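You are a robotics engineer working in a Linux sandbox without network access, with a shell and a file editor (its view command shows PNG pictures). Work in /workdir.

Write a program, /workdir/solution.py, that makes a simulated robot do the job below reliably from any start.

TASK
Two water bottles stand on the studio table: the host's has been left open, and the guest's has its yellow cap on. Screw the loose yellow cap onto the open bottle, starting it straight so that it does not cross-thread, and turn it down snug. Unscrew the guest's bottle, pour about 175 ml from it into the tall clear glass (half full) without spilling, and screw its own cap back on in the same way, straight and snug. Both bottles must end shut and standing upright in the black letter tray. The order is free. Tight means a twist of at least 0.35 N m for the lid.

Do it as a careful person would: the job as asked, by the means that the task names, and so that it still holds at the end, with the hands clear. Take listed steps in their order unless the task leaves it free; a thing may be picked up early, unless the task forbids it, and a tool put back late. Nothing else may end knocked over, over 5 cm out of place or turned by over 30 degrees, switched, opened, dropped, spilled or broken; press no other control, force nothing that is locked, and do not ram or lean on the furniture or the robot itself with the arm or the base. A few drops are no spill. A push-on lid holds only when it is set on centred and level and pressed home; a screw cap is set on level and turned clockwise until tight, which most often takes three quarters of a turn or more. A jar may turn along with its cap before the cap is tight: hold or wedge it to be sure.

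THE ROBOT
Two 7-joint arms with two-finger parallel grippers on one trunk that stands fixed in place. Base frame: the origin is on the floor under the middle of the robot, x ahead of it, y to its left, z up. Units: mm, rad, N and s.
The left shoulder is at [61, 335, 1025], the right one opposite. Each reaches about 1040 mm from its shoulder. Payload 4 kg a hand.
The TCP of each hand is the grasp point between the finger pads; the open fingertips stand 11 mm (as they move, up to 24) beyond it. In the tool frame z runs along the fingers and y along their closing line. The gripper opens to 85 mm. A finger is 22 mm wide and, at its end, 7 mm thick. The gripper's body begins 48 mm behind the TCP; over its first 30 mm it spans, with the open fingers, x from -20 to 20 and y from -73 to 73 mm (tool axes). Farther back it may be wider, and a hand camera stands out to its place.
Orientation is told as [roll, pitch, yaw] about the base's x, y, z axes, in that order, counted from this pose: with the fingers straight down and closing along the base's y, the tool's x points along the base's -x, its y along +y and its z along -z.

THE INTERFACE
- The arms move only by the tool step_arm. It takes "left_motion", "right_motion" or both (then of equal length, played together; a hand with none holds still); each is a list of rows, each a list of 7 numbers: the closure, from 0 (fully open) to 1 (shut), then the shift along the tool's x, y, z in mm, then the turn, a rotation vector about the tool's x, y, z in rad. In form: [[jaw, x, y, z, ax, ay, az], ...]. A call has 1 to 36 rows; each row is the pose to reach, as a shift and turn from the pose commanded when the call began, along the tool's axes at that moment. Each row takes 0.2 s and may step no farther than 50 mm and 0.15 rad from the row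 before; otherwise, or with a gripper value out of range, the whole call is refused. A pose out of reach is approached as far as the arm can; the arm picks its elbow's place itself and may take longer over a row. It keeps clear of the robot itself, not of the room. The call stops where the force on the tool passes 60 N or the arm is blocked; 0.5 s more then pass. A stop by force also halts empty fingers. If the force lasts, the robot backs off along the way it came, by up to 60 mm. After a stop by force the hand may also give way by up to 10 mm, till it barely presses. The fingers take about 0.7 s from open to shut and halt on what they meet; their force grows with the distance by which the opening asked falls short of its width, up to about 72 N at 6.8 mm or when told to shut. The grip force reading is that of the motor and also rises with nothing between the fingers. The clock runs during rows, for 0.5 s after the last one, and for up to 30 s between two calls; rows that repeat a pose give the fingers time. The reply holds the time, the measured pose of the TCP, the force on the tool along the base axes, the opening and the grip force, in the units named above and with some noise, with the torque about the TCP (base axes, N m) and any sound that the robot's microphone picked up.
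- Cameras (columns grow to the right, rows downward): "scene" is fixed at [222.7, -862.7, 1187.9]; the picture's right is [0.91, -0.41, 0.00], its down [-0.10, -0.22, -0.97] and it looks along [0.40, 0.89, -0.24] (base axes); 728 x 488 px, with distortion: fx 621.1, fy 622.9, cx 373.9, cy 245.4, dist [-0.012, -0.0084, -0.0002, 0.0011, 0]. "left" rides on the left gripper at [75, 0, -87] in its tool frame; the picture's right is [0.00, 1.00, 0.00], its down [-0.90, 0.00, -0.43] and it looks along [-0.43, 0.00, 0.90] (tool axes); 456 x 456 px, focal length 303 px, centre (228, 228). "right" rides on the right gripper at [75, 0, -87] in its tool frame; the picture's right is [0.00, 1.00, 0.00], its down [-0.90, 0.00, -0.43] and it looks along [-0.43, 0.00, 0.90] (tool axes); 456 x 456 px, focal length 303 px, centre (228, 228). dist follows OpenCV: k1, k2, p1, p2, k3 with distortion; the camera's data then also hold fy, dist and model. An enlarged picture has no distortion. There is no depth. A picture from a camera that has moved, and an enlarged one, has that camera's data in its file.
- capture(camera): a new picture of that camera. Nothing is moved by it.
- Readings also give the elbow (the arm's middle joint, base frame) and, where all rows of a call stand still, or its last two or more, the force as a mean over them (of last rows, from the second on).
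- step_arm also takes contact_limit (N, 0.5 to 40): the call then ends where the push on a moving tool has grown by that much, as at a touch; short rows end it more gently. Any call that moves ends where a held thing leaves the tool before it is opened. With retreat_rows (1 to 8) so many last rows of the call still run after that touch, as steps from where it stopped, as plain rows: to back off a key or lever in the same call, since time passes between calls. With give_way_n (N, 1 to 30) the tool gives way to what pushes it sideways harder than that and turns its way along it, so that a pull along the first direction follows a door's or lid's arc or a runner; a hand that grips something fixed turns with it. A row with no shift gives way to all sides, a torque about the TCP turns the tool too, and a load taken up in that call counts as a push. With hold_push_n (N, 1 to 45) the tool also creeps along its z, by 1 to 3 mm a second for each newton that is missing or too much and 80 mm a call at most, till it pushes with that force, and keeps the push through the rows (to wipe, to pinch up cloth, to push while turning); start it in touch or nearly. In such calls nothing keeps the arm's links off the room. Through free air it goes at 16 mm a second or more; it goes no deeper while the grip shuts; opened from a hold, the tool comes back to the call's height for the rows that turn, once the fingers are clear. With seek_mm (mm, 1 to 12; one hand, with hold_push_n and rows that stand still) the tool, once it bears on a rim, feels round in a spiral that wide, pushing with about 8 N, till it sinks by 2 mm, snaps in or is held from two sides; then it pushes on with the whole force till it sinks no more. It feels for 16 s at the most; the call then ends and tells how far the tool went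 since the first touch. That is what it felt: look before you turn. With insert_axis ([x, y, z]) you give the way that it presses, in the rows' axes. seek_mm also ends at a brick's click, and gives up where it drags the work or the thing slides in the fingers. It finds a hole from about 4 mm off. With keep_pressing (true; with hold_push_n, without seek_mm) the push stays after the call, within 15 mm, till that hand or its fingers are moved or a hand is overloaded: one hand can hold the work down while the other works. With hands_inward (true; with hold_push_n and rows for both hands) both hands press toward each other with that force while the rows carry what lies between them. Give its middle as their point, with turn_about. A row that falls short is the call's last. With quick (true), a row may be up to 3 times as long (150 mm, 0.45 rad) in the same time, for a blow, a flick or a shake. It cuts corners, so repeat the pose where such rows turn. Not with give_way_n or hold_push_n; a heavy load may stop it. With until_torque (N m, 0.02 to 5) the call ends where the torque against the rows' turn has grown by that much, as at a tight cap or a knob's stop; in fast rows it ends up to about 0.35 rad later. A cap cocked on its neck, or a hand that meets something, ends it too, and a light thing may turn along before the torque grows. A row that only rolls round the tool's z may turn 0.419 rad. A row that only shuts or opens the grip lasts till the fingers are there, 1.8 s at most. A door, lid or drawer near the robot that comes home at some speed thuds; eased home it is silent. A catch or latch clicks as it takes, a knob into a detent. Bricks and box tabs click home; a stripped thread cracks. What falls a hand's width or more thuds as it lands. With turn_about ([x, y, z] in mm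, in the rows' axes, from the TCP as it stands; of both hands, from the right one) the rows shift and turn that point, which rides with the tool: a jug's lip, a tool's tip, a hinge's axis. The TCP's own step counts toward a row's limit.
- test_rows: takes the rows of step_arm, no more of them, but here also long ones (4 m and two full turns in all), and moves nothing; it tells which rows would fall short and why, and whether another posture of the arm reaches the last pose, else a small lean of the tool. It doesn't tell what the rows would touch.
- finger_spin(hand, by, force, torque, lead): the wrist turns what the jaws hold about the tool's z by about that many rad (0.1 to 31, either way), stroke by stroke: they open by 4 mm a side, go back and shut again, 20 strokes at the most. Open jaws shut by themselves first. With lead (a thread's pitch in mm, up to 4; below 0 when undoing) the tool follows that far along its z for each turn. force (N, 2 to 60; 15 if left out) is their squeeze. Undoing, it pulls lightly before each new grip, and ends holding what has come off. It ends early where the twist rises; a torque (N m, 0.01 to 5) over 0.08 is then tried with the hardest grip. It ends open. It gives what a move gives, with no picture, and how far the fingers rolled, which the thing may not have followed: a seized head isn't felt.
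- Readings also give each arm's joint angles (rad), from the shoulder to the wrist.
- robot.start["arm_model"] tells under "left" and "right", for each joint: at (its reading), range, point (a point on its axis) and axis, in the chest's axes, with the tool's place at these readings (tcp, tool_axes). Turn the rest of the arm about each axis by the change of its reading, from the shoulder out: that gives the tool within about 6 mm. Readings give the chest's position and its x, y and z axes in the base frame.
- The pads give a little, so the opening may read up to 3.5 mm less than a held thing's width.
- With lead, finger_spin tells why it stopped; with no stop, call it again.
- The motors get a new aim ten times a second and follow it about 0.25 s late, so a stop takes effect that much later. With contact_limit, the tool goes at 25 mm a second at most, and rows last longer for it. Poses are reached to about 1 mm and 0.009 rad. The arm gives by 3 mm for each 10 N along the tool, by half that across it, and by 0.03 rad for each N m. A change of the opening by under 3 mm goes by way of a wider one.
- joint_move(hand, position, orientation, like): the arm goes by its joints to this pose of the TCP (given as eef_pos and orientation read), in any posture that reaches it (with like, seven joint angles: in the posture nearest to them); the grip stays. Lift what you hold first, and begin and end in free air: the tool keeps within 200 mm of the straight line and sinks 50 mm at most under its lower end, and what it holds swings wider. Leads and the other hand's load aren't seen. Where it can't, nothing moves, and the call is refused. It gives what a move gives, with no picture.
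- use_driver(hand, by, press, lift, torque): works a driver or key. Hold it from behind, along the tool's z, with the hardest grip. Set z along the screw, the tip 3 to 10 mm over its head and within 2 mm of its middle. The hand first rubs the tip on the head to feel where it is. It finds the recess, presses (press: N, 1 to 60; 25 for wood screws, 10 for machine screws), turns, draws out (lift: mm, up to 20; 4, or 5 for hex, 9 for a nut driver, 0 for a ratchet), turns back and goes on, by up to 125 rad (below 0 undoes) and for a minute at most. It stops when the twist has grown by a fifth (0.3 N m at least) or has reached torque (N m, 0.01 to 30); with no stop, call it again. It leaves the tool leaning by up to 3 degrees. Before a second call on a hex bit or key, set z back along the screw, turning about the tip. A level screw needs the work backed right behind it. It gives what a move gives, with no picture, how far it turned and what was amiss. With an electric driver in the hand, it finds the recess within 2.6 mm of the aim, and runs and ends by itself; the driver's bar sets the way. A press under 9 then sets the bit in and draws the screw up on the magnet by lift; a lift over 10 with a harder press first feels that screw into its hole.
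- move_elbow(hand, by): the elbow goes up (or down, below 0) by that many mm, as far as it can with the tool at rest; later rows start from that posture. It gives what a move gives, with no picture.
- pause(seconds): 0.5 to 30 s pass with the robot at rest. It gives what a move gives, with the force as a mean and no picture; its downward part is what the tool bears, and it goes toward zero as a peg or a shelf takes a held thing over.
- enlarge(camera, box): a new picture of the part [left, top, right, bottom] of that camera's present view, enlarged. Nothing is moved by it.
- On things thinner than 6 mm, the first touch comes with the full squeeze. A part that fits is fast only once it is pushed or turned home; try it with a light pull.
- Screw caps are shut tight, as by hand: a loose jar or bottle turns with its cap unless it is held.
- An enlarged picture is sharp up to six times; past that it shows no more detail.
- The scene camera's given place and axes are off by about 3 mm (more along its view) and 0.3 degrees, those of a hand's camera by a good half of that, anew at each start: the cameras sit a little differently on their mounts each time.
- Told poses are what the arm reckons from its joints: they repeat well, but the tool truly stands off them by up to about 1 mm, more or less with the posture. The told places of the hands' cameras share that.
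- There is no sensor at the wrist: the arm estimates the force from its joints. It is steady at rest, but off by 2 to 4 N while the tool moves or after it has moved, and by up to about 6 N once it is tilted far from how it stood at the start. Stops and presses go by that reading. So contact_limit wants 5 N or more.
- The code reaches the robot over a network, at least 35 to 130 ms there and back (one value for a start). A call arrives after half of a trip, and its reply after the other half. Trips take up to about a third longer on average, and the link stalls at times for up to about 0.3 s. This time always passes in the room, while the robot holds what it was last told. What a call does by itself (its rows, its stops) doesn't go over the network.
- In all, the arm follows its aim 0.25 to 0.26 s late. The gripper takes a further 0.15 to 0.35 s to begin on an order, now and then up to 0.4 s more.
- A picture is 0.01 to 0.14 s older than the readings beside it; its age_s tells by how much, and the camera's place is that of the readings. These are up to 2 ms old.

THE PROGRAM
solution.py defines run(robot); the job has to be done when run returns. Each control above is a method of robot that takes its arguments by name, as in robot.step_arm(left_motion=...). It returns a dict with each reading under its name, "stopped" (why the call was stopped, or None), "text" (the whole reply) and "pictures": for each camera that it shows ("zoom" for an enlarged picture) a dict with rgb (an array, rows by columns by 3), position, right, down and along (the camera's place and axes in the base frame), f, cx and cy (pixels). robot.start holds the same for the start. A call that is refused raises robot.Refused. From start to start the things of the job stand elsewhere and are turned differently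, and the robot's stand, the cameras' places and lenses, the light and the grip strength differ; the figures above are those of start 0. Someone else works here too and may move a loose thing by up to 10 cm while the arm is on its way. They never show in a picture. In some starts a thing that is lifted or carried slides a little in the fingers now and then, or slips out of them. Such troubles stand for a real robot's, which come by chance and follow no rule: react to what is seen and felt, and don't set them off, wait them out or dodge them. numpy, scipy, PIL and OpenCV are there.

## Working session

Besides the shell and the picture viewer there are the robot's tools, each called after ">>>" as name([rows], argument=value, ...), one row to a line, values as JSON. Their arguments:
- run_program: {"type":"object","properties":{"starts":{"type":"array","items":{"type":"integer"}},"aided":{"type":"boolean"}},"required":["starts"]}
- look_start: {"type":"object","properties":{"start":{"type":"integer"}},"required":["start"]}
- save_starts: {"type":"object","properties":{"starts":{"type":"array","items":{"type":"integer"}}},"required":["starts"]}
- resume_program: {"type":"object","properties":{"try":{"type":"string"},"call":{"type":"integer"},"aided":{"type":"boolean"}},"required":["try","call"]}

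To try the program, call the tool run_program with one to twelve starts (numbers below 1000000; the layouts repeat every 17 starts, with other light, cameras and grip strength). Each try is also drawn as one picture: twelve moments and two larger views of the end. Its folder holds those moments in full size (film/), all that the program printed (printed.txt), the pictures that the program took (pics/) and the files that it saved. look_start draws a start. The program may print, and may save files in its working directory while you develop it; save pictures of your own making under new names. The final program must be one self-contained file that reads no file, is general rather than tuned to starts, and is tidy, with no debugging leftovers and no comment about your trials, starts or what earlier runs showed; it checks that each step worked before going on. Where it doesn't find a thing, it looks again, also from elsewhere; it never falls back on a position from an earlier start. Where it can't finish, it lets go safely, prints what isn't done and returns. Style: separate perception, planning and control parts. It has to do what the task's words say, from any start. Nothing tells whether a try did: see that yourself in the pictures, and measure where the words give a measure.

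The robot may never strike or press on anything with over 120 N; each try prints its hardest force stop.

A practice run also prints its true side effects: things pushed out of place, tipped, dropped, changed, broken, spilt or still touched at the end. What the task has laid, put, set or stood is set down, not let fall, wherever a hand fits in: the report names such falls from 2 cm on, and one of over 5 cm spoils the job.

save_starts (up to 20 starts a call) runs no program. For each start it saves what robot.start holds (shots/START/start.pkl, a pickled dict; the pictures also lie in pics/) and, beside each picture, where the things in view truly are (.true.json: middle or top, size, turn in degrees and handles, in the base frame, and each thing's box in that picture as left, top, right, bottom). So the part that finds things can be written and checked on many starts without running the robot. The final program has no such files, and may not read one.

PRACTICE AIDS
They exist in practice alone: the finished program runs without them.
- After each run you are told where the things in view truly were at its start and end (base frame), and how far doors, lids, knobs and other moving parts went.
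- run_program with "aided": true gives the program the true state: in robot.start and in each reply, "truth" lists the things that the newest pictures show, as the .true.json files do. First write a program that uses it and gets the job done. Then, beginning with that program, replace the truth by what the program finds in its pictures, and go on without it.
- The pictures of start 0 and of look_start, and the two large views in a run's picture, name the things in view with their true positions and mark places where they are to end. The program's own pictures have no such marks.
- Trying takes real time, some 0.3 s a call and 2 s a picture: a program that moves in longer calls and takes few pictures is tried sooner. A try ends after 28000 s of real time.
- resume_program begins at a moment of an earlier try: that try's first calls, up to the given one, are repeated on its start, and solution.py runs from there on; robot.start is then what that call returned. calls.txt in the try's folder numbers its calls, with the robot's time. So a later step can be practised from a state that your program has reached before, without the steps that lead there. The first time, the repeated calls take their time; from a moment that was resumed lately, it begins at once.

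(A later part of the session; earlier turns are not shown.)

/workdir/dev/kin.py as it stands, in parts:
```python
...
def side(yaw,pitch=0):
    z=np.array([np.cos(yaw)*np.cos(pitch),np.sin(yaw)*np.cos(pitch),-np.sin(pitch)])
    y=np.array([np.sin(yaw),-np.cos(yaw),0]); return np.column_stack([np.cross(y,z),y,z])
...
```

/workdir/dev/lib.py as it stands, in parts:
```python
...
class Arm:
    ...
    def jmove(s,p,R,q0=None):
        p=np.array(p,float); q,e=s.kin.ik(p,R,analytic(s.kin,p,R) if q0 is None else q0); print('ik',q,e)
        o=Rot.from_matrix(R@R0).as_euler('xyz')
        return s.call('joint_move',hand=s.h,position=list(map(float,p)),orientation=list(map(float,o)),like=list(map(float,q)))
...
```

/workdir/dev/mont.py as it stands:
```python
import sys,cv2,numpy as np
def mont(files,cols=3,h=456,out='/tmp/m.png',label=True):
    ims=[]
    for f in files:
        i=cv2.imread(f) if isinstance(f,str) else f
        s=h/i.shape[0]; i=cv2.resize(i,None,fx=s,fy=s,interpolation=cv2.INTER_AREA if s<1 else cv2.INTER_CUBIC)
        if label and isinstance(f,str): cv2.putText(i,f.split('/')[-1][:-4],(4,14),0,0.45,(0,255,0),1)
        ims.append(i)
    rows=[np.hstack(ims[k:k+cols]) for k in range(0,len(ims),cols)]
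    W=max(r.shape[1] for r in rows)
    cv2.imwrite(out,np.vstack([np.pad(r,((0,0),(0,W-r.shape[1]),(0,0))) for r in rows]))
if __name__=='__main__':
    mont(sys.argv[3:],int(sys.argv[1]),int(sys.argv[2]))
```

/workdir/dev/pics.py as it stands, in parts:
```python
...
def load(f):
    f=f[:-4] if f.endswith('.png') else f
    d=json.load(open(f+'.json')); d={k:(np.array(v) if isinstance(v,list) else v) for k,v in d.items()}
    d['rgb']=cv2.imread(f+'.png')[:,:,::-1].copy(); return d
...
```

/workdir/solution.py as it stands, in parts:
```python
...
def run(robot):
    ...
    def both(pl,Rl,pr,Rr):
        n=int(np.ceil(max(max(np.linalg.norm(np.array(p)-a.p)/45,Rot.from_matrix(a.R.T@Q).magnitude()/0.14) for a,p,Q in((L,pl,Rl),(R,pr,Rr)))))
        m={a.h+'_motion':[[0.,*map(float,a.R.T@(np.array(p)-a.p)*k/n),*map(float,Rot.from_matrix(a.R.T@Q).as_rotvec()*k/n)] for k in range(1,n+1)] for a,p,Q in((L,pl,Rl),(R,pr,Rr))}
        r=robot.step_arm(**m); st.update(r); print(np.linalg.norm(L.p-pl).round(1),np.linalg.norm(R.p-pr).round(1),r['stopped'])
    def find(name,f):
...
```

>>> run_program(starts=[1,2,3,4,5,6], aided=true)

```text
start 1: the program ran to its end; ended at 37 s after 22 calls; force stops 0; side effects: none; picture: runs/008_start1/film.png
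truly, at the start (base frame, mm): water bottle middle [633.0, -353.0, 856.0], turned 132.0 degrees; letter tray middle [570.0, -50.0, 782.0], turned 0.0 degrees; water bottle middle [510.0, 241.0, 856.0], turned 0.0 degrees; tall glass middle [585.0, 425.0, 825.0], turned 38.0 degrees; lid middle [510.0, 241.0, 960.0], turned 0.0 degrees; guest boom swivel middle [754.0, 121.0, 847.0], turned to -0.0 degrees (shut 0.0, open 40.0); guest fader middle [590.0, -685.0, 788.0], slid to 60.0 (shut 0.0, open 60.0)
truly, at the end (base frame, mm): water bottle middle [633.0, -353.0, 856.0], turned 132.0 degrees; letter tray middle [570.0, -50.0, 782.0], turned 0.0 degrees; water bottle middle [510.0, 241.0, 856.0], turned 0.0 degrees; tall glass middle [585.0, 425.0, 825.0], turned 38.0 degrees; lid middle [510.0, 241.0, 960.0], turned 0.0 degrees; guest boom swivel middle [754.0, 121.0, 847.0], turned to -0.0 degrees (shut 0.0, open 40.0); index card middle [780.0, -50.0, 750.0], its own corners [[739.0, 11.0, 750.0], [745.0, -115.0, 750.0], [821.0, -111.0, 750.0], [815.0, 15.0, 750.0]], 100% lying open; host boom swivel middle [764.0, -237.0, 847.0], turned to -0.0 degrees (shut 0.0, open 40.0)
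truly, parts that move: guest boom swivel turns from 0 (shut) to 40 (open) degrees: -0 at the start, -0 to -0 on the way, -0 at the end; guest fader slides from 0 (shut) to 60 (open) mm: 60 at the start, 60 to 60 on the way, 60 at the end; host boom swivel turns from 0 (shut) to 40 (open) degrees: -0 at the start, -0 to -0 on the way, -0 at the end; guest gain knob turns from 0 (shut) to 270 (open) degrees: 135 at the start, 135 to 135 on the way, 135 at the end; guest mute button slides from 0 (shut) to 2 (open) mm: -0 at the start, -0 to -0 on the way, -0 at the end; host boom arm turns from 0 (shut) to 45 (open) degrees: -0 at the start, -0 to -0 on the way, -0 at the end; dial turns from 0 (shut) to 355 (open) degrees: 0 at the start, 0 to 0 on the way, 0 at the end
ik [ 0.679 -0.172  0.014  1.715  0.222  1.12  -0.451] 0.00025788604398517827
ik [ 0.634 -0.186  0.005  1.726  0.202  1.116 -0.411] 0.00018196660235643097
2.1 1.3 None
0.4 0.6 None
1.0 1.1 None
0.9 2.1 None
ik [ 0.145  0.535  0.002  1.839  1.554 -1.189 -0.801] 0.00017041052024792923
wall 42.00753879547119 36.4

start 2: the program ran to its end; ended at 35 s after 22 calls; force stops 0; side effects: none; picture: runs/008_start2/film.png
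truly, at the start (base frame, mm): water bottle middle [580.0, -311.0, 856.0], turned 90.0 degrees; letter tray middle [520.0, 0.0, 782.0], turned 0.0 degrees; water bottle middle [630.0, 230.0, 856.0], turned -129.0 degrees; tall glass middle [626.0, 401.0, 825.0], turned 6.0 degrees; lid middle [630.0, 230.0, 960.0], turned -129.0 degrees; music fader middle [480.0, -735.0, 788.0], slid to 0.0 (shut 0.0, open 60.0); guest fader middle [540.0, -635.0, 788.0], slid to 60.0 (shut 0.0, open 60.0)
truly, at the end (base frame, mm): water bottle middle [580.0, -311.0, 856.0], turned 90.0 degrees; letter tray middle [520.0, 0.0, 782.0], turned 0.0 degrees; water bottle middle [630.0, 230.0, 856.0], turned -129.0 degrees; tall glass middle [626.0, 401.0, 825.0], turned 6.0 degrees; lid middle [630.0, 230.0, 960.0], turned -129.0 degrees; guest boom swivel middle [704.0, 171.0, 847.0], turned to -0.0 degrees (shut 0.0, open 40.0); host boom swivel middle [714.0, -187.0, 847.0], turned to -0.0 degrees (shut 0.0, open 40.0); index card middle [730.0, 0.0, 750.0], its own corners [[689.0, 61.0, 750.0], [695.0, -66.0, 750.0], [771.0, -62.0, 750.0], [765.0, 65.0, 750.0]], 100% lying open; lid middle [450.0, -270.0, 756.0], turned -90.0 degrees
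truly, parts that move: music fader slides from 0 (shut) to 60 (open) mm: 0 at the start, 0 to 0 on the way, 0 at the end; guest fader slides from 0 (shut) to 60 (open) mm: 60 at the start, 60 to 60 on the way, 60 at the end; host boom swivel turns from 0 (shut) to 40 (open) degrees: -0 at the start, -0 to -0 on the way, -0 at the end; guest gain knob turns from 0 (shut) to 270 (open) degrees: 135 at the start, 135 to 135 on the way, 135 at the end; guest mute button slides from 0 (shut) to 2 (open) mm: -0 at the start, -0 to -0 on the way, -0 at the end; dial turns from 0 (shut) to 355 (open) degrees: 0 at the start, 0 to 0 on the way, 0 at the end; host boom arm turns from 0 (shut) to 45 (open) degrees: -0 at the start, -0 to -0 on the way, -0 at the end; guest boom swivel turns from 0 (shut) to 40 (open) degrees: -0 at the start, -0 to -0 on the way, -0 at the end
ik [ 0.684 -0.173  0.017  1.716  0.224  1.12  -0.453] 0.0002748035040573201
ik [ 0.641 -0.186  0.009  1.727  0.204  1.116 -0.414] 0.00023527844479949458
1.9 1.1 None
0.7 1.3 None
0.8 1.1 None
1.4 0.4 None
ik [ 0.083  0.601  0.002  1.711 -1.52   1.235  2.274] 0.00020724946256744548
wall 44.36794400215149 35.2

start 3: the program ran to its end; ended at 42 s after 22 calls; force stops 0; side effects: none; picture: runs/008_start3/film.png
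truly, at the start (base frame, mm): water bottle middle [584.0, -368.0, 856.0], turned 15.0 degrees; letter tray middle [570.0, -50.0, 782.0], turned 0.0 degrees; water bottle middle [657.0, 201.0, 856.0], turned 175.0 degrees; tall glass middle [452.0, 237.0, 825.0], turned -3.0 degrees; lid middle [657.0, 201.0, 960.0], turned 175.0 degrees; lid middle [500.0, -320.0, 756.0], turned -90.0 degrees; guest boom swivel middle [754.0, 121.0, 847.0], turned to -0.0 degrees (shut 0.0, open 40.0)
truly, at the end (base frame, mm): water bottle middle [584.0, -368.0, 856.0], turned 15.0 degrees; letter tray middle [570.0, -50.0, 782.0], turned 0.0 degrees; water bottle middle [657.0, 201.0, 856.0], turned 175.0 degrees; tall glass middle [452.0, 237.0, 825.0], turned -3.0 degrees; lid middle [500.0, -320.0, 756.0], turned -90.0 degrees; host boom swivel middle [764.0, -237.0, 847.0], turned to -0.0 degrees (shut 0.0, open 40.0)
truly, parts that move: guest boom swivel turns from 0 (shut) to 40 (open) degrees: -0 at the start, -0 to -0 on the way, -0 at the end; host boom swivel turns from 0 (shut) to 40 (open) degrees: -0 at the start, -0 to -0 on the way, -0 at the end; guest fader slides from 0 (shut) to 60 (open) mm: 60 at the start, 60 to 60 on the way, 60 at the end; guest mute button slides from 0 (shut) to 2 (open) mm: -0 at the start, -0 to -0 on the way, -0 at the end; guest gain knob turns from 0 (shut) to 270 (open) degrees: 135 at the start, 135 to 135 on the way, 135 at the end; dial turns from 0 (shut) to 355 (open) degrees: 0 at the start, 0 to 0 on the way, 0 at the end; guest boom arm turns from 0 (shut) to 45 (open) degrees: -0 at the start, -0 to -0 on the way, -0 at the end
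ik [ 0.681 -0.172  0.015  1.716  0.223  1.12  -0.453] 0.00025221523521442294
ik [ 0.641 -0.187  0.01   1.726  0.204  1.116 -0.413] 0.00023676253677673234
1.0 2.2 None
1.1 2.2 None
2.2 1.6 None
1.6 0.5 None
ik [-0.399  0.348  0.007  2.199 -1.207  1.501  2.57 ] 0.0002984120980567058
wall 46.315085887908936 41.3

start 4: the program ran to its end; ended at 40 s after 22 calls; force stops 0; side effects: none; picture: runs/008_start4/film.png
truly, at the start (base frame, mm): water bottle middle [603.0, -262.0, 856.0], turned 63.0 degrees; letter tray middle [570.0, 0.0, 782.0], turned 0.0 degrees; water bottle middle [536.0, 241.0, 856.0], turned 132.0 degrees; tall glass middle [678.0, 453.0, 825.0], turned 158.0 degrees; lid middle [536.0, 241.0, 960.0], turned 132.0 degrees
truly, at the end (base frame, mm): water bottle middle [603.0, -262.0, 856.0], turned 63.0 degrees; letter tray middle [570.0, 0.0, 782.0], turned 0.0 degrees; water bottle middle [536.0, 241.0, 856.0], turned 132.0 degrees; tall glass middle [678.0, 453.0, 825.0], turned 158.0 degrees; lid middle [536.0, 241.0, 960.0], turned 132.0 degrees; guest boom swivel middle [754.0, 171.0, 847.0], turned to -0.0 degrees (shut 0.0, open 40.0); host boom swivel middle [764.0, -187.0, 847.0], turned to -0.0 degrees (shut 0.0, open 40.0); index card middle [780.0, 0.0, 750.0], its own corners [[739.0, 61.0, 750.0], [745.0, -66.0, 750.0], [821.0, -62.0, 750.0], [815.0, 65.0, 750.0]], 100% lying open; sticky notes middle [780.0, 285.0, 755.0], turned -84.0 degrees; guest boom arm middle [1010.0, 216.0, 948.0], turned to -0.0 degrees (shut 0.0, open 45.0)
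truly, parts that move: host boom swivel turns from 0 (shut) to 40 (open) degrees: -0 at the start, -0 to -0 on the way, -0 at the end; dial turns from 0 (shut) to 355 (open) degrees: 0 at the start, 0 to 0 on the way, 0 at the end; guest boom swivel turns from 0 (shut) to 40 (open) degrees: -0 at the start, -0 to -0 on the way, -0 at the end; guest boom arm turns from 0 (shut) to 45 (open) degrees: -0 at the start, -0 to -0 on the way, -0 at the end
ik [ 0.678 -0.172  0.013  1.715  0.222  1.12  -0.451] 0.00025399888806334196
ik [ 0.651 -0.186  0.017  1.726  0.207  1.117 -0.417] 0.0002565673407691117
0.6 1.4 None
1.5 1.2 None
1.0 1.7 None
1.2 0.6 None
ik [ 0.173  0.709  0.003  1.489 -1.533  1.171  2.149] 0.0001842993621295839
wall 45.589393615722656 39.4

start 5: the program ran to its end; ended at 37 s after 22 calls; force stops 0; side effects: none; picture: runs/008_start5/film.png
truly, at the start (base frame, mm): water bottle middle [499.0, -348.0, 856.0], turned 90.0 degrees; letter tray middle [470.0, -50.0, 782.0], turned 0.0 degrees; water bottle middle [431.0, 191.0, 856.0], turned -111.0 degrees; tall glass middle [491.0, 319.0, 825.0], turned -110.0 degrees; lid middle [431.0, 191.0, 960.0], turned -111.0 degrees; guest boom swivel middle [654.0, 121.0, 847.0], turned to -0.0 degrees (shut 0.0, open 40.0); sticky notes middle [680.0, 235.0, 755.0], turned -84.0 degrees
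truly, at the end (base frame, mm): water bottle middle [499.0, -348.0, 856.0], turned 90.0 degrees; letter tray middle [470.0, -50.0, 782.0], turned 0.0 degrees; water bottle middle [431.0, 191.0, 856.0], turned -111.0 degrees; tall glass middle [491.0, 319.0, 825.0], turned -110.0 degrees; lid middle [431.0, 191.0, 960.0], turned -111.0 degrees; host boom swivel middle [664.0, -237.0, 847.0], turned to -0.0 degrees (shut 0.0, open 40.0); guest boom swivel middle [654.0, 121.0, 847.0], turned to -0.0 degrees (shut 0.0, open 40.0); index card middle [680.0, -50.0, 750.0], its own corners [[639.0, 11.0, 750.0], [645.0, -115.0, 750.0], [721.0, -111.0, 750.0], [715.0, 15.0, 750.0]], 100% lying open
truly, parts that move: guest boom swivel turns from 0 (shut) to 40 (open) degrees: -0 at the start, -0 to -0 on the way, -0 at the end; host boom swivel turns from 0 (shut) to 40 (open) degrees: -0 at the start, -0 to -0 on the way, -0 at the end; dial turns from 0 (shut) to 355 (open) degrees: 0 at the start, 0 to 0 on the way, 0 at the end; guest fader slides from 0 (shut) to 60 (open) mm: 60 at the start, 60 to 60 on the way, 60 at the end; guest mute button slides from 0 (shut) to 2 (open) mm: -0 at the start, -0 to -0 on the way, -0 at the end
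ik [ 0.68  -0.172  0.015  1.716  0.223  1.12  -0.451] 0.0002650264239284242
ik [ 0.647 -0.187  0.014  1.727  0.206  1.116 -0.416] 0.00032845550127247596
0.4 0.7 None
0.3 0.8 None
0.9 0.6 None
0.4 0.8 None
ik [-0.13   0.375  0.002  2.15  -1.424  1.354  2.508] 0.00015171498293651834
wall 44.22822904586792 37.0

start 6: the program ran to its end; ended at 40 s after 22 calls; force stops 0; side effects: none; picture: runs/008_start6/film.png
truly, at the start (base frame, mm): water bottle middle [591.0, -337.0, 856.0], turned -105.0 degrees; letter tray middle [520.0, -50.0, 782.0], turned 0.0 degrees; water bottle middle [637.0, 196.0, 856.0], turned -14.0 degrees; tall glass middle [476.0, 216.0, 825.0], turned 24.0 degrees; lid middle [637.0, 196.0, 960.0], turned -14.0 degrees
truly, at the end (base frame, mm): water bottle middle [591.0, -337.0, 856.0], turned -105.0 degrees; letter tray middle [520.0, -50.0, 782.0], turned 0.0 degrees; water bottle middle [637.0, 196.0, 856.0], turned -14.0 degrees; tall glass middle [476.0, 216.0, 825.0], turned 24.0 degrees; lid middle [450.0, -320.0, 756.0], turned -90.0 degrees; host boom swivel middle [714.0, -237.0, 847.0], turned to -0.0 degrees (shut 0.0, open 40.0); lid middle [637.0, 196.0, 960.0], turned -14.0 degrees
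truly, parts that move: host boom swivel turns from 0 (shut) to 40 (open) degrees: -0 at the start, -0 to -0 on the way, -0 at the end; dial turns from 0 (shut) to 355 (open) degrees: 0 at the start, 0 to 0 on the way, 0 at the end; host boom arm turns from 0 (shut) to 45 (open) degrees: -0 at the start, -0 to -0 on the way, -0 at the end; guest fader slides from 0 (shut) to 60 (open) mm: 60 at the start, 60 to 60 on the way, 60 at the end; guest gain knob turns from 0 (shut) to 270 (open) degrees: 135 at the start, 135 to 135 on the way, 135 at the end; guest boom swivel turns from 0 (shut) to 40 (open) degrees: -0 at the start, -0 to -0 on the way, -0 at the end; guest boom arm turns from 0 (shut) to 45 (open) degrees: -0 at the start, -0 to -0 on the way, -0 at the end
ik [ 0.683 -0.172  0.017  1.715  0.224  1.12  -0.452] 0.0002754708455583689
ik [ 0.651 -0.186  0.017  1.726  0.207  1.117 -0.416] 0.00026420041544795243
0.7 0.8 None
1.7 1.3 None
1.3 1.5 None
0.6 0.2 None
ik [-0.43   0.398  0.004  2.106 -1.183  1.531  2.535] 0.0002485103121897608
wall 44.718791246414185 40.3
```

```bash
cd /workdir; ls runs/008_start1; python3 - <<'E'
import sys,pickle; sys.path.insert(0,'dev')
from mont import mont
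ims=[]
for s in (1,3,5):
    d={p['tag']:p for p in pickle.load(open(f'runs/008_start{s}/data.pkl','rb'))}
    ims+=[d[k]['rgb'][:,:,::-1].copy() for k in ('L1','L2','R1','R2','Gclose','Gzoom','Hzoom','Bzoom','Gside','Gsidezoom')]
mont(ims[:20],5,340)
E
```

```text
calls.txt
data.pkl
film
film.png
pics
printed.txt
solution.py
```

View /tmp/m.png

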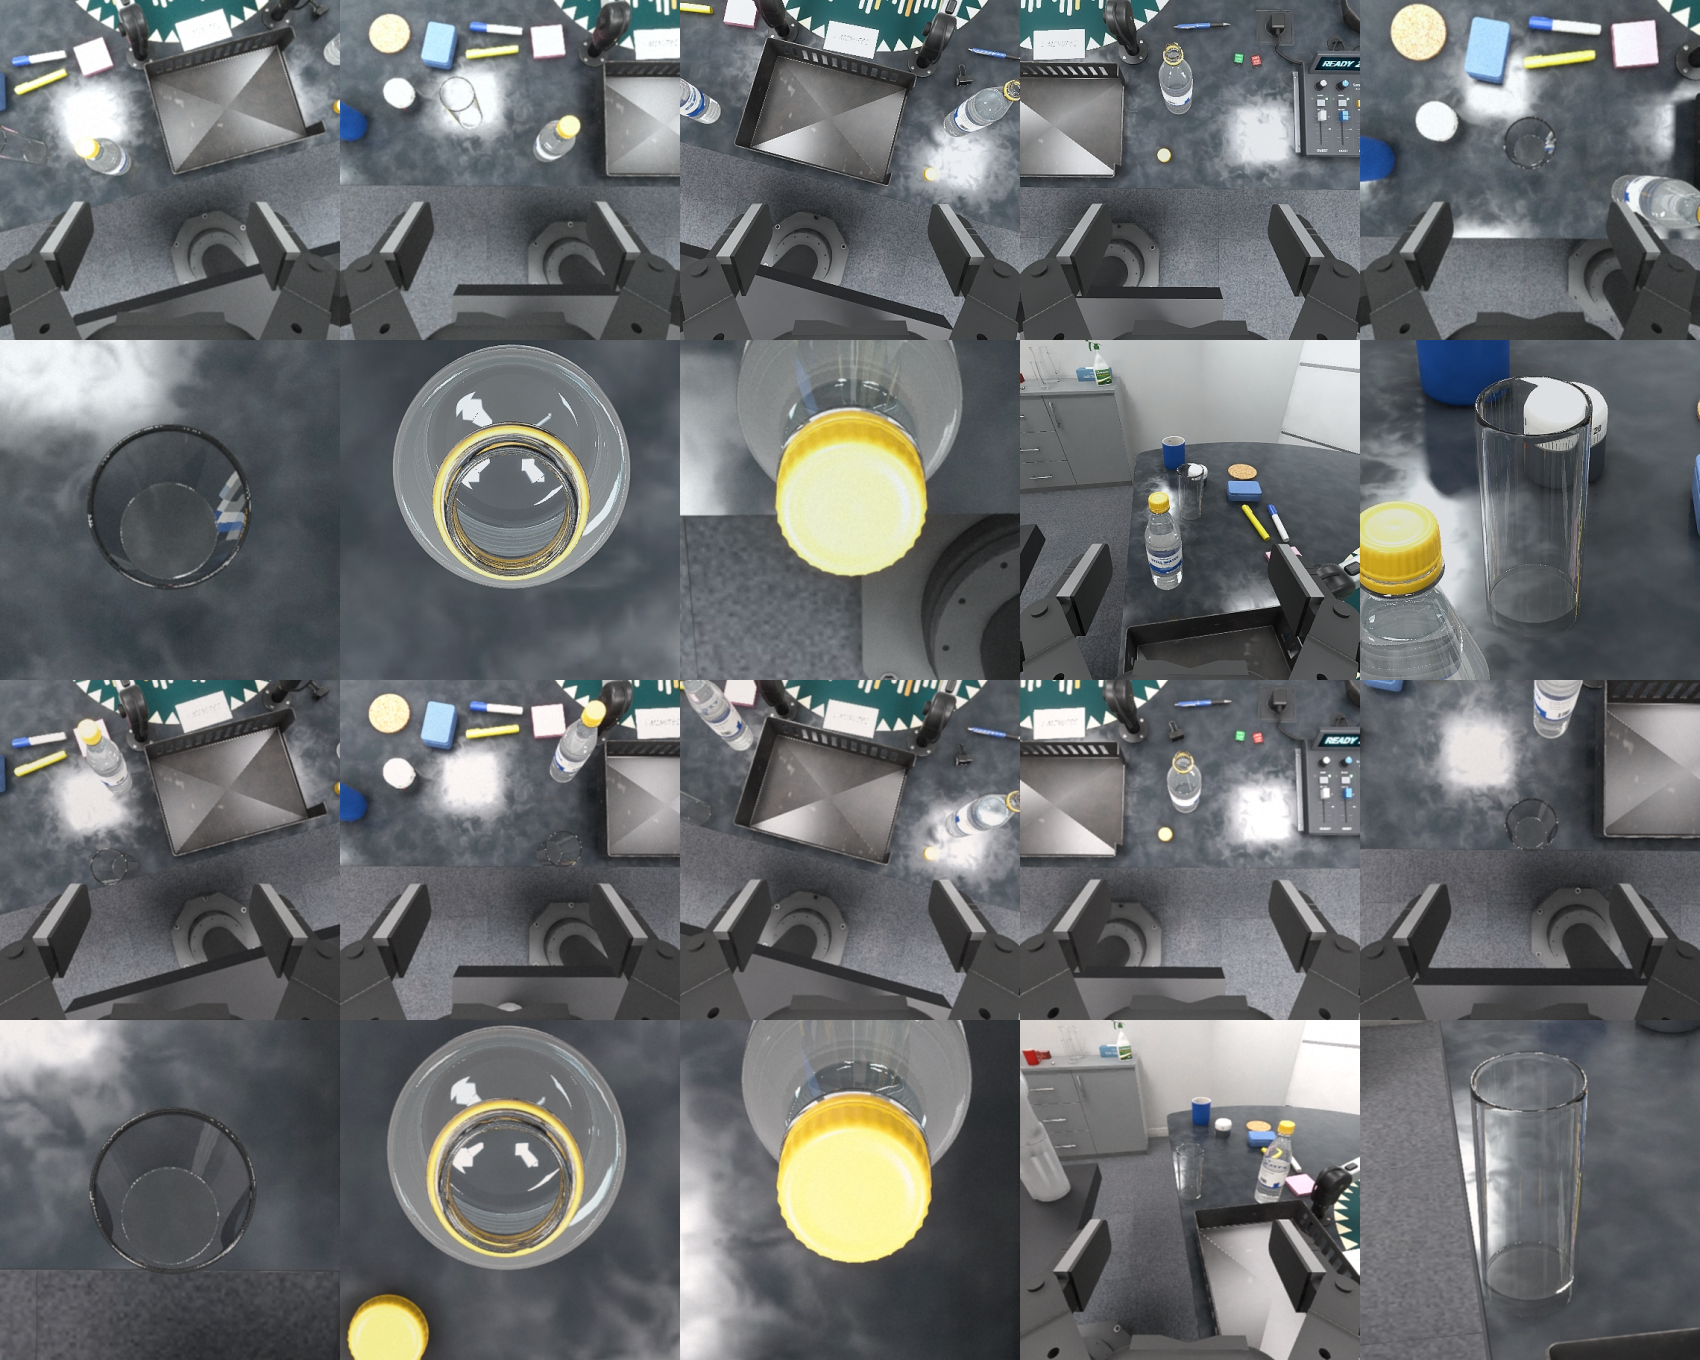

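```bash
cd /workdir; sed -i "s/; print('ik',q,e)//" dev/lib.py; sed -i "s/; print(np.linalg.norm(L.p-pl).round(1),np.linalg.norm(R.p-pr).round(1),r\['stopped'\])//" solution.py; cp solution.py dev/survey_prog.py
```

```text
(no output)
```

>>> run_program(starts=[17,7,8,9,10,11,12,13,14,15,16], aided=true)

```text
start 17: the program ran to its end; ended at 38 s after 22 calls; force stops 0; side effects: none; picture: runs/009_start17/film.png
truly, at the start (base frame, mm): water bottle middle [648.0, -359.0, 856.0], turned 139.0 degrees; letter tray middle [570.0, -50.0, 782.0], turned 0.0 degrees; water bottle middle [537.0, 204.0, 856.0], turned -65.0 degrees; tall glass middle [626.0, 311.0, 825.0], turned 60.0 degrees; lid middle [537.0, 204.0, 960.0], turned -65.0 degrees; guest boom swivel middle [754.0, 121.0, 847.0], turned to -0.0 degrees (shut 0.0, open 40.0); lid middle [500.0, -320.0, 756.0], turned -90.0 degrees
truly, at the end (base frame, mm): water bottle middle [648.0, -359.0, 856.0], turned 139.0 degrees; letter tray middle [570.0, -50.0, 782.0], turned 0.0 degrees; water bottle middle [537.0, 204.0, 856.0], turned -65.0 degrees; tall glass middle [626.0, 311.0, 825.0], turned 60.0 degrees; lid middle [537.0, 204.0, 960.0], turned -65.0 degrees; host boom swivel middle [764.0, -237.0, 847.0], turned to -0.0 degrees (shut 0.0, open 40.0); guest boom swivel middle [754.0, 121.0, 847.0], turned to -0.0 degrees (shut 0.0, open 40.0); index card middle [780.0, -50.0, 750.0], its own corners [[739.0, 11.0, 750.0], [745.0, -115.0, 750.0], [821.0, -111.0, 750.0], [815.0, 15.0, 750.0]], 100% lying open; lid middle [500.0, -320.0, 756.0], turned -90.0 degrees
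truly, parts that move: guest boom swivel turns from 0 (shut) to 40 (open) degrees: -0 at the start, -0 to -0 on the way, -0 at the end; host boom swivel turns from 0 (shut) to 40 (open) degrees: -0 at the start, -0 to -0 on the way, -0 at the end; host boom arm turns from 0 (shut) to 45 (open) degrees: -0 at the start, -0 to -0 on the way, -0 at the end; guest fader slides from 0 (shut) to 60 (open) mm: 60 at the start, 60 to 60 on the way, 60 at the end; guest gain knob turns from 0 (shut) to 270 (open) degrees: 135 at the start, 135 to 135 on the way, 135 at the end; guest mute button slides from 0 (shut) to 2 (open) mm: -0 at the start, -0 to -0 on the way, -0 at the end; dial turns from 0 (shut) to 355 (open) degrees: 0 at the start, 0 to 0 on the way, 0 at the end
wall 49.932087659835815 37.9

start 7: the program ran to its end; ended at 40 s after 22 calls; force stops 0; side effects: none; picture: runs/009_start7/film.png
truly, at the start (base frame, mm): water bottle middle [639.0, -307.0, 856.0], turned -177.0 degrees; letter tray middle [540.0, 50.0, 782.0], turned -5.0 degrees; water bottle middle [660.0, 288.0, 856.0], turned 96.0 degrees; tall glass middle [507.0, 399.0, 825.0], turned -76.0 degrees; lid middle [500.0, -270.0, 756.0], turned -90.0 degrees; lid middle [660.0, 288.0, 960.0], turned 96.0 degrees; host boom swivel middle [764.0, -187.0, 847.0], turned to -0.0 degrees (shut 0.0, open 40.0)
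truly, at the end (base frame, mm): water bottle middle [639.0, -307.0, 856.0], turned -177.0 degrees; letter tray middle [540.0, 50.0, 782.0], turned -5.0 degrees; water bottle middle [660.0, 288.0, 856.0], turned 96.0 degrees; tall glass middle [507.0, 399.0, 825.0], turned -76.0 degrees; lid middle [660.0, 288.0, 960.0], turned 96.0 degrees; guest boom swivel middle [754.0, 171.0, 847.0], turned to -0.0 degrees (shut 0.0, open 40.0); lid middle [500.0, -270.0, 756.0], turned -90.0 degrees; host boom swivel middle [764.0, -187.0, 847.0], turned to -0.0 degrees (shut 0.0, open 40.0)
truly, parts that move: host boom swivel turns from 0 (shut) to 40 (open) degrees: -0 at the start, -0 to -0 on the way, -0 at the end; guest fader slides from 0 (shut) to 60 (open) mm: 60 at the start, 60 to 60 on the way, 60 at the end; guest gain knob turns from 0 (shut) to 270 (open) degrees: 135 at the start, 135 to 135 on the way, 135 at the end; guest mute button slides from 0 (shut) to 2 (open) mm: -0 at the start, -0 to -0 on the way, -0 at the end; host boom arm turns from 0 (shut) to 45 (open) degrees: -0 at the start, -0 to -0 on the way, -0 at the end; dial turns from 0 (shut) to 355 (open) degrees: 0 at the start, 0 to 0 on the way, 0 at the end; guest boom swivel turns from 0 (shut) to 40 (open) degrees: -0 at the start, -0 to -0 on the way, -0 at the end; guest boom arm turns from 0 (shut) to 45 (open) degrees: -0 at the start, -0 to -0 on the way, -0 at the end
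wall 49.06776213645935 39.9

start 8: the program ran to its end; ended at 40 s after 22 calls; force stops 0; side effects: none; picture: runs/009_start8/film.png
truly, at the start (base frame, mm): water bottle middle [571.0, -360.0, 856.0], turned -159.0 degrees; letter tray middle [520.0, -50.0, 782.0], turned 0.0 degrees; water bottle middle [611.0, 234.0, 856.0], turned 161.0 degrees; tall glass middle [593.0, 439.0, 825.0], turned 179.0 degrees; lid middle [611.0, 234.0, 960.0], turned 161.0 degrees; guest boom swivel middle [704.0, 121.0, 847.0], turned to -0.0 degrees (shut 0.0, open 40.0)
truly, at the end (base frame, mm): water bottle middle [571.0, -360.0, 856.0], turned -159.0 degrees; letter tray middle [520.0, -50.0, 782.0], turned 0.0 degrees; water bottle middle [611.0, 234.0, 856.0], turned 161.0 degrees; tall glass middle [593.0, 439.0, 825.0], turned 179.0 degrees; lid middle [611.0, 234.0, 960.0], turned 161.0 degrees; guest boom swivel middle [704.0, 121.0, 847.0], turned to -0.0 degrees (shut 0.0, open 40.0); index card middle [730.0, -50.0, 750.0], its own corners [[689.0, 11.0, 750.0], [695.0, -116.0, 750.0], [771.0, -112.0, 750.0], [765.0, 15.0, 750.0]], 100% lying open; host boom swivel middle [714.0, -237.0, 847.0], turned to -0.0 degrees (shut 0.0, open 40.0); sticky notes middle [730.0, 235.0, 755.0], turned -84.0 degrees
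truly, parts that move: guest boom swivel turns from 0 (shut) to 40 (open) degrees: -0 at the start, -0 to -0 on the way, -0 at the end; host boom swivel turns from 0 (shut) to 40 (open) degrees: -0 at the start, -0 to -0 on the way, -0 at the end; dial turns from 0 (shut) to 355 (open) degrees: 0 at the start, 0 to 0 on the way, 0 at the end; guest fader slides from 0 (shut) to 60 (open) mm: 60 at the start, 60 to 60 on the way, 60 at the end; guest mute button slides from 0 (shut) to 2 (open) mm: -0 at the start, -0 to -0 on the way, -0 at the end; guest gain knob turns from 0 (shut) to 270 (open) degrees: 135 at the start, 135 to 135 on the way, 135 at the end; guest boom arm turns from 0 (shut) to 45 (open) degrees: -0 at the start, -0 to -0 on the way, -0 at the end
wall 44.94449067115784 39.5

start 9: the program ran to its end; ended at 41 s after 22 calls; force stops 0; side effects: none; picture: runs/009_start9/film.png
truly, at the start (base frame, mm): water bottle middle [601.0, -321.0, 856.0], turned -114.0 degrees; letter tray middle [570.0, 0.0, 782.0], turned 0.0 degrees; water bottle middle [573.0, 272.0, 856.0], turned 62.0 degrees; tall glass middle [563.0, 483.0, 825.0], turned 24.0 degrees; lid middle [573.0, 272.0, 960.0], turned 62.0 degrees; lid middle [500.0, -270.0, 756.0], turned -90.0 degrees; host boom swivel middle [764.0, -187.0, 847.0], turned to -0.0 degrees (shut 0.0, open 40.0)
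truly, at the end (base frame, mm): water bottle middle [601.0, -321.0, 856.0], turned -114.0 degrees; letter tray middle [570.0, 0.0, 782.0], turned 0.0 degrees; water bottle middle [573.0, 272.0, 856.0], turned 62.0 degrees; tall glass middle [563.0, 483.0, 825.0], turned 24.0 degrees; lid middle [573.0, 272.0, 960.0], turned 62.0 degrees; guest boom swivel middle [754.0, 171.0, 847.0], turned to -0.0 degrees (shut 0.0, open 40.0); index card middle [780.0, 0.0, 750.0], its own corners [[739.0, 61.0, 750.0], [745.0, -66.0, 750.0], [821.0, -62.0, 750.0], [815.0, 65.0, 750.0]], 100% lying open; host boom swivel middle [764.0, -187.0, 847.0], turned to -0.0 degrees (shut 0.0, open 40.0)
truly, parts that move: host boom swivel turns from 0 (shut) to 40 (open) degrees: -0 at the start, -0 to -0 on the way, -0 at the end; guest fader slides from 0 (shut) to 60 (open) mm: 60 at the start, 60 to 60 on the way, 60 at the end; guest mute button slides from 0 (shut) to 2 (open) mm: -0 at the start, -0 to -0 on the way, -0 at the end; guest gain knob turns from 0 (shut) to 270 (open) degrees: 135 at the start, 135 to 135 on the way, 135 at the end; dial turns from 0 (shut) to 355 (open) degrees: 0 at the start, 0 to 0 on the way, 0 at the end; guest boom swivel turns from 0 (shut) to 40 (open) degrees: -0 at the start, -0 to -0 on the way, -0 at the end
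wall 52.32987451553345 40.5

start 10: the program ran to its end; ended at 39 s after 22 calls; force stops 0; side effects: none; picture: runs/009_start10/film.png
truly, at the start (base frame, mm): water bottle middle [549.0, -305.0, 856.0], turned -131.0 degrees; letter tray middle [520.0, -50.0, 782.0], turned 0.0 degrees; water bottle middle [516.0, 206.0, 856.0], turned -6.0 degrees; tall glass middle [572.0, 373.0, 825.0], turned -115.0 degrees; lid middle [516.0, 206.0, 960.0], turned -6.0 degrees; guest boom swivel middle [704.0, 121.0, 847.0], turned to -0.0 degrees (shut 0.0, open 40.0); lid middle [450.0, -320.0, 756.0], turned -90.0 degrees; host boom swivel middle [714.0, -237.0, 847.0], turned to -0.0 degrees (shut 0.0, open 40.0)
truly, at the end (base frame, mm): water bottle middle [549.0, -305.0, 856.0], turned -131.0 degrees; letter tray middle [520.0, -50.0, 782.0], turned 0.0 degrees; water bottle middle [516.0, 206.0, 856.0], turned -6.0 degrees; tall glass middle [572.0, 373.0, 825.0], turned -115.0 degrees; lid middle [516.0, 206.0, 960.0], turned -6.0 degrees; guest boom swivel middle [704.0, 121.0, 847.0], turned to -0.0 degrees (shut 0.0, open 40.0); host boom swivel middle [714.0, -237.0, 847.0], turned to -0.0 degrees (shut 0.0, open 40.0); index card middle [730.0, -50.0, 750.0], its own corners [[689.0, 11.0, 750.0], [695.0, -116.0, 750.0], [771.0, -112.0, 750.0], [765.0, 15.0, 750.0]], 100% lying open; lid middle [450.0, -320.0, 756.0], turned -90.0 degrees
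truly, parts that move: guest boom swivel turns from 0 (shut) to 40 (open) degrees: -0 at the start, -0 to -0 on the way, -0 at the end; host boom swivel turns from 0 (shut) to 40 (open) degrees: -0 at the start, -0 to -0 on the way, -0 at the end; dial turns from 0 (shut) to 355 (open) degrees: 0 at the start, 0 to 0 on the way, 0 at the end
wall 51.250216245651245 38.9

start 11: the program ran to its end; ended at 41 s after 22 calls; force stops 0; side effects: none; picture: runs/009_start11/film.png
truly, at the start (base frame, mm): water bottle middle [625.0, -310.0, 856.0], turned 73.0 degrees; letter tray middle [570.0, 0.0, 782.0], turned 0.0 degrees; water bottle middle [517.0, 254.0, 856.0], turned -165.0 degrees; tall glass middle [546.0, 535.0, 825.0], turned -112.0 degrees; lid middle [517.0, 254.0, 960.0], turned -165.0 degrees; lid middle [500.0, -270.0, 756.0], turned -90.0 degrees; host boom swivel middle [764.0, -187.0, 847.0], turned to -0.0 degrees (shut 0.0, open 40.0)
truly, at the end (base frame, mm): water bottle middle [625.0, -310.0, 856.0], turned 73.0 degrees; letter tray middle [570.0, 0.0, 782.0], turned 0.0 degrees; water bottle middle [517.0, 254.0, 856.0], turned -165.0 degrees; tall glass middle [546.0, 535.0, 825.0], turned -112.0 degrees; lid middle [517.0, 254.0, 960.0], turned -165.0 degrees; guest boom swivel middle [754.0, 171.0, 847.0], turned to -0.0 degrees (shut 0.0, open 40.0)
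truly, parts that move: host boom swivel turns from 0 (shut) to 40 (open) degrees: -0 at the start, -0 to -0 on the way, -0 at the end; guest fader slides from 0 (shut) to 60 (open) mm: 60 at the start, 60 to 60 on the way, 60 at the end; guest mute button slides from 0 (shut) to 2 (open) mm: -0 at the start, -0 to -0 on the way, -0 at the end; guest gain knob turns from 0 (shut) to 270 (open) degrees: 135 at the start, 135 to 135 on the way, 135 at the end; dial turns from 0 (shut) to 355 (open) degrees: 0 at the start, 0 to 0 on the way, 0 at the end; guest boom swivel turns from 0 (shut) to 40 (open) degrees: -0 at the start, -0 to -0 on the way, -0 at the end
wall 49.73458909988403 41.3

start 12: the program ran to its end; ended at 42 s after 22 calls; force stops 0; side effects: none; picture: runs/009_start12/film.png
truly, at the start (base frame, mm): water bottle middle [605.0, -293.0, 856.0], turned -30.0 degrees; letter tray middle [520.0, 0.0, 782.0], turned 0.0 degrees; water bottle middle [487.0, 261.0, 856.0], turned -134.0 degrees; tall glass middle [517.0, 515.0, 825.0], turned -51.0 degrees; lid middle [487.0, 261.0, 960.0], turned -134.0 degrees; lid middle [450.0, -270.0, 756.0], turned -90.0 degrees; host boom swivel middle [714.0, -187.0, 847.0], turned to -0.0 degrees (shut 0.0, open 40.0)
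truly, at the end (base frame, mm): water bottle middle [605.0, -293.0, 856.0], turned -30.0 degrees; letter tray middle [520.0, 0.0, 782.0], turned 0.0 degrees; water bottle middle [487.0, 261.0, 856.0], turned -134.0 degrees; tall glass middle [517.0, 515.0, 825.0], turned -51.0 degrees; lid middle [487.0, 261.0, 960.0], turned -134.0 degrees; guest boom swivel middle [704.0, 171.0, 847.0], turned to -0.0 degrees (shut 0.0, open 40.0); index card middle [730.0, 0.0, 750.0], its own corners [[689.0, 61.0, 750.0], [695.0, -66.0, 750.0], [771.0, -62.0, 750.0], [765.0, 65.0, 750.0]], 100% lying open
truly, parts that move: host boom swivel turns from 0 (shut) to 40 (open) degrees: -0 at the start, -0 to -0 on the way, -0 at the end; host boom arm turns from 0 (shut) to 45 (open) degrees: -0 at the start, -0 to -0 on the way, -0 at the end; dial turns from 0 (shut) to 355 (open) degrees: 0 at the start, 0 to 0 on the way, 0 at the end; guest gain knob turns from 0 (shut) to 270 (open) degrees: 135 at the start, 135 to 135 on the way, 135 at the end; guest fader slides from 0 (shut) to 60 (open) mm: 60 at the start, 60 to 60 on the way, 60 at the end; guest boom swivel turns from 0 (shut) to 40 (open) degrees: -0 at the start, -0 to -0 on the way, -0 at the end
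wall 49.89811062812805 42.1

start 13: the program ran to its end; ended at 38 s after 22 calls; force stops 0; side effects: none; picture: runs/009_start13/film.png
truly, at the start (base frame, mm): water bottle middle [533.0, -377.0, 856.0], turned 102.0 degrees; letter tray middle [520.0, -100.0, 782.0], turned 0.0 degrees; water bottle middle [612.0, 142.0, 856.0], turned 81.0 degrees; tall glass middle [474.0, 277.0, 825.0], turned 75.0 degrees; lid middle [612.0, 142.0, 960.0], turned 81.0 degrees; guest boom swivel middle [704.0, 71.0, 847.0], turned to -0.0 degrees (shut 0.0, open 40.0); lid middle [450.0, -370.0, 756.0], turned -90.0 degrees
truly, at the end (base frame, mm): water bottle middle [533.0, -377.0, 856.0], turned 102.0 degrees; letter tray middle [520.0, -100.0, 782.0], turned 0.0 degrees; water bottle middle [612.0, 142.0, 856.0], turned 81.0 degrees; tall glass middle [474.0, 277.0, 825.0], turned 75.0 degrees; lid middle [612.0, 142.0, 960.0], turned 81.0 degrees; lid middle [450.0, -370.0, 756.0], turned -90.0 degrees; host boom swivel middle [714.0, -287.0, 847.0], turned to -0.0 degrees (shut 0.0, open 40.0); guest boom swivel middle [704.0, 71.0, 847.0], turned to -0.0 degrees (shut 0.0, open 40.0)
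truly, parts that move: guest boom swivel turns from 0 (shut) to 40 (open) degrees: -0 at the start, -0 to -0 on the way, -0 at the end; host boom swivel turns from 0 (shut) to 40 (open) degrees: -0 at the start, -0 to -0 on the way, -0 at the end; dial turns from 0 (shut) to 355 (open) degrees: 0 at the start, 0 to 0 on the way, 0 at the end; guest boom arm turns from 0 (shut) to 45 (open) degrees: -0 at the start, -0 to -0 on the way, -0 at the end
wall 49.83170509338379 37.5

start 14: the program ran to its end; ended at 38 s after 22 calls; force stops 0; side effects: none; picture: runs/009_start14/film.png
truly, at the start (base frame, mm): water bottle middle [597.0, -369.0, 856.0], turned -9.0 degrees; letter tray middle [498.0, -112.0, 782.0], turned 13.0 degrees; water bottle middle [506.0, 152.0, 856.0], turned -91.0 degrees; tall glass middle [459.0, 442.0, 825.0], turned 129.0 degrees; lid middle [506.0, 152.0, 960.0], turned -91.0 degrees; guest boom swivel middle [704.0, 71.0, 847.0], turned to -0.0 degrees (shut 0.0, open 40.0)
truly, at the end (base frame, mm): water bottle middle [597.0, -369.0, 856.0], turned -9.0 degrees; letter tray middle [498.0, -112.0, 782.0], turned 13.0 degrees; water bottle middle [506.0, 152.0, 856.0], turned -91.0 degrees; tall glass middle [459.0, 442.0, 825.0], turned 129.0 degrees; lid middle [506.0, 152.0, 960.0], turned -91.0 degrees; guest boom swivel middle [704.0, 71.0, 847.0], turned to -0.0 degrees (shut 0.0, open 40.0)
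truly, parts that move: guest boom swivel turns from 0 (shut) to 40 (open) degrees: -0 at the start, -0 to -0 on the way, -0 at the end; host boom swivel turns from 0 (shut) to 40 (open) degrees: -0 at the start, -0 to -0 on the way, -0 at the end; dial turns from 0 (shut) to 355 (open) degrees: 0 at the start, 0 to 0 on the way, 0 at the end; host boom arm turns from 0 (shut) to 45 (open) degrees: -0 at the start, -0 to -0 on the way, -0 at the end
wall 44.85693144798279 38.3

start 15: the program ran to its end; ended at 39 s after 22 calls; force stops 0; side effects: none; picture: runs/009_start15/film.png
truly, at the start (base frame, mm): water bottle middle [637.0, -324.0, 856.0], turned -5.0 degrees; letter tray middle [570.0, -50.0, 782.0], turned 0.0 degrees; water bottle middle [562.0, 214.0, 856.0], turned -102.0 degrees; tall glass middle [573.0, 421.0, 825.0], turned -126.0 degrees; lid middle [562.0, 214.0, 960.0], turned -103.0 degrees; lid middle [500.0, -320.0, 756.0], turned -90.0 degrees; guest boom swivel middle [754.0, 121.0, 847.0], turned to -0.0 degrees (shut 0.0, open 40.0); host boom swivel middle [764.0, -237.0, 847.0], turned to -0.0 degrees (shut 0.0, open 40.0)
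truly, at the end (base frame, mm): water bottle middle [637.0, -324.0, 856.0], turned -5.0 degrees; letter tray middle [570.0, -50.0, 782.0], turned 0.0 degrees; water bottle middle [562.0, 214.0, 856.0], turned -102.0 degrees; tall glass middle [573.0, 421.0, 825.0], turned -126.0 degrees; lid middle [562.0, 214.0, 960.0], turned -103.0 degrees; guest boom swivel middle [754.0, 121.0, 847.0], turned to -0.0 degrees (shut 0.0, open 40.0); index card middle [780.0, -50.0, 750.0], its own corners [[739.0, 11.0, 750.0], [745.0, -115.0, 750.0], [821.0, -111.0, 750.0], [815.0, 15.0, 750.0]], 100% lying open; host boom swivel middle [764.0, -237.0, 847.0], turned to -0.0 degrees (shut 0.0, open 40.0)
truly, parts that move: guest boom swivel turns from 0 (shut) to 40 (open) degrees: -0 at the start, -0 to -0 on the way, -0 at the end; host boom swivel turns from 0 (shut) to 40 (open) degrees: -0 at the start, -0 to -0 on the way, -0 at the end; host boom arm turns from 0 (shut) to 45 (open) degrees: -0 at the start, -0 to -0 on the way, -0 at the end; dial turns from 0 (shut) to 355 (open) degrees: 0 at the start, 0 to 0 on the way, 0 at the end
wall 50.41560769081116 39.2

start 16: the program ran to its end; ended at 39 s after 22 calls; force stops 0; side effects: none; picture: runs/009_start16/film.png
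truly, at the start (base frame, mm): water bottle middle [468.0, -305.0, 856.0], turned 91.0 degrees; letter tray middle [470.0, 0.0, 782.0], turned 0.0 degrees; water bottle middle [534.0, 218.0, 856.0], turned -2.0 degrees; tall glass middle [390.0, 465.0, 825.0], turned 97.0 degrees; lid middle [534.0, 218.0, 960.0], turned -2.0 degrees; lid middle [400.0, -270.0, 756.0], turned -90.0 degrees; host boom swivel middle [664.0, -187.0, 847.0], turned to -0.0 degrees (shut 0.0, open 40.0); binder clip middle [660.0, -290.0, 758.0], turned -70.0 degrees
truly, at the end (base frame, mm): water bottle middle [468.0, -305.0, 856.0], turned 91.0 degrees; letter tray middle [470.0, 0.0, 782.0], turned 0.0 degrees; water bottle middle [534.0, 218.0, 856.0], turned -2.0 degrees; tall glass middle [390.0, 465.0, 825.0], turned 97.0 degrees; lid middle [534.0, 218.0, 960.0], turned -2.0 degrees; guest boom swivel middle [654.0, 171.0, 847.0], turned to -0.0 degrees (shut 0.0, open 40.0)
truly, parts that move: host boom swivel turns from 0 (shut) to 40 (open) degrees: -0 at the start, -0 to -0 on the way, -0 at the end; guest boom swivel turns from 0 (shut) to 40 (open) degrees: -0 at the start, -0 to -0 on the way, -0 at the end; dial turns from 0 (shut) to 355 (open) degrees: 0 at the start, 0 to 0 on the way, 0 at the end; guest fader slides from 0 (shut) to 60 (open) mm: 60 at the start, 60 to 60 on the way, 60 at the end; guest mute button slides from 0 (shut) to 2 (open) mm: -0 at the start, -0 to -0 on the way, -0 at the end; guest gain knob turns from 0 (shut) to 270 (open) degrees: 135 at the start, 135 to 135 on the way, 135 at the end; guest boom arm turns from 0 (shut) to 45 (open) degrees: -0 at the start, -0 to -0 on the way, -0 at the end
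wall 44.04632782936096 38.5
```

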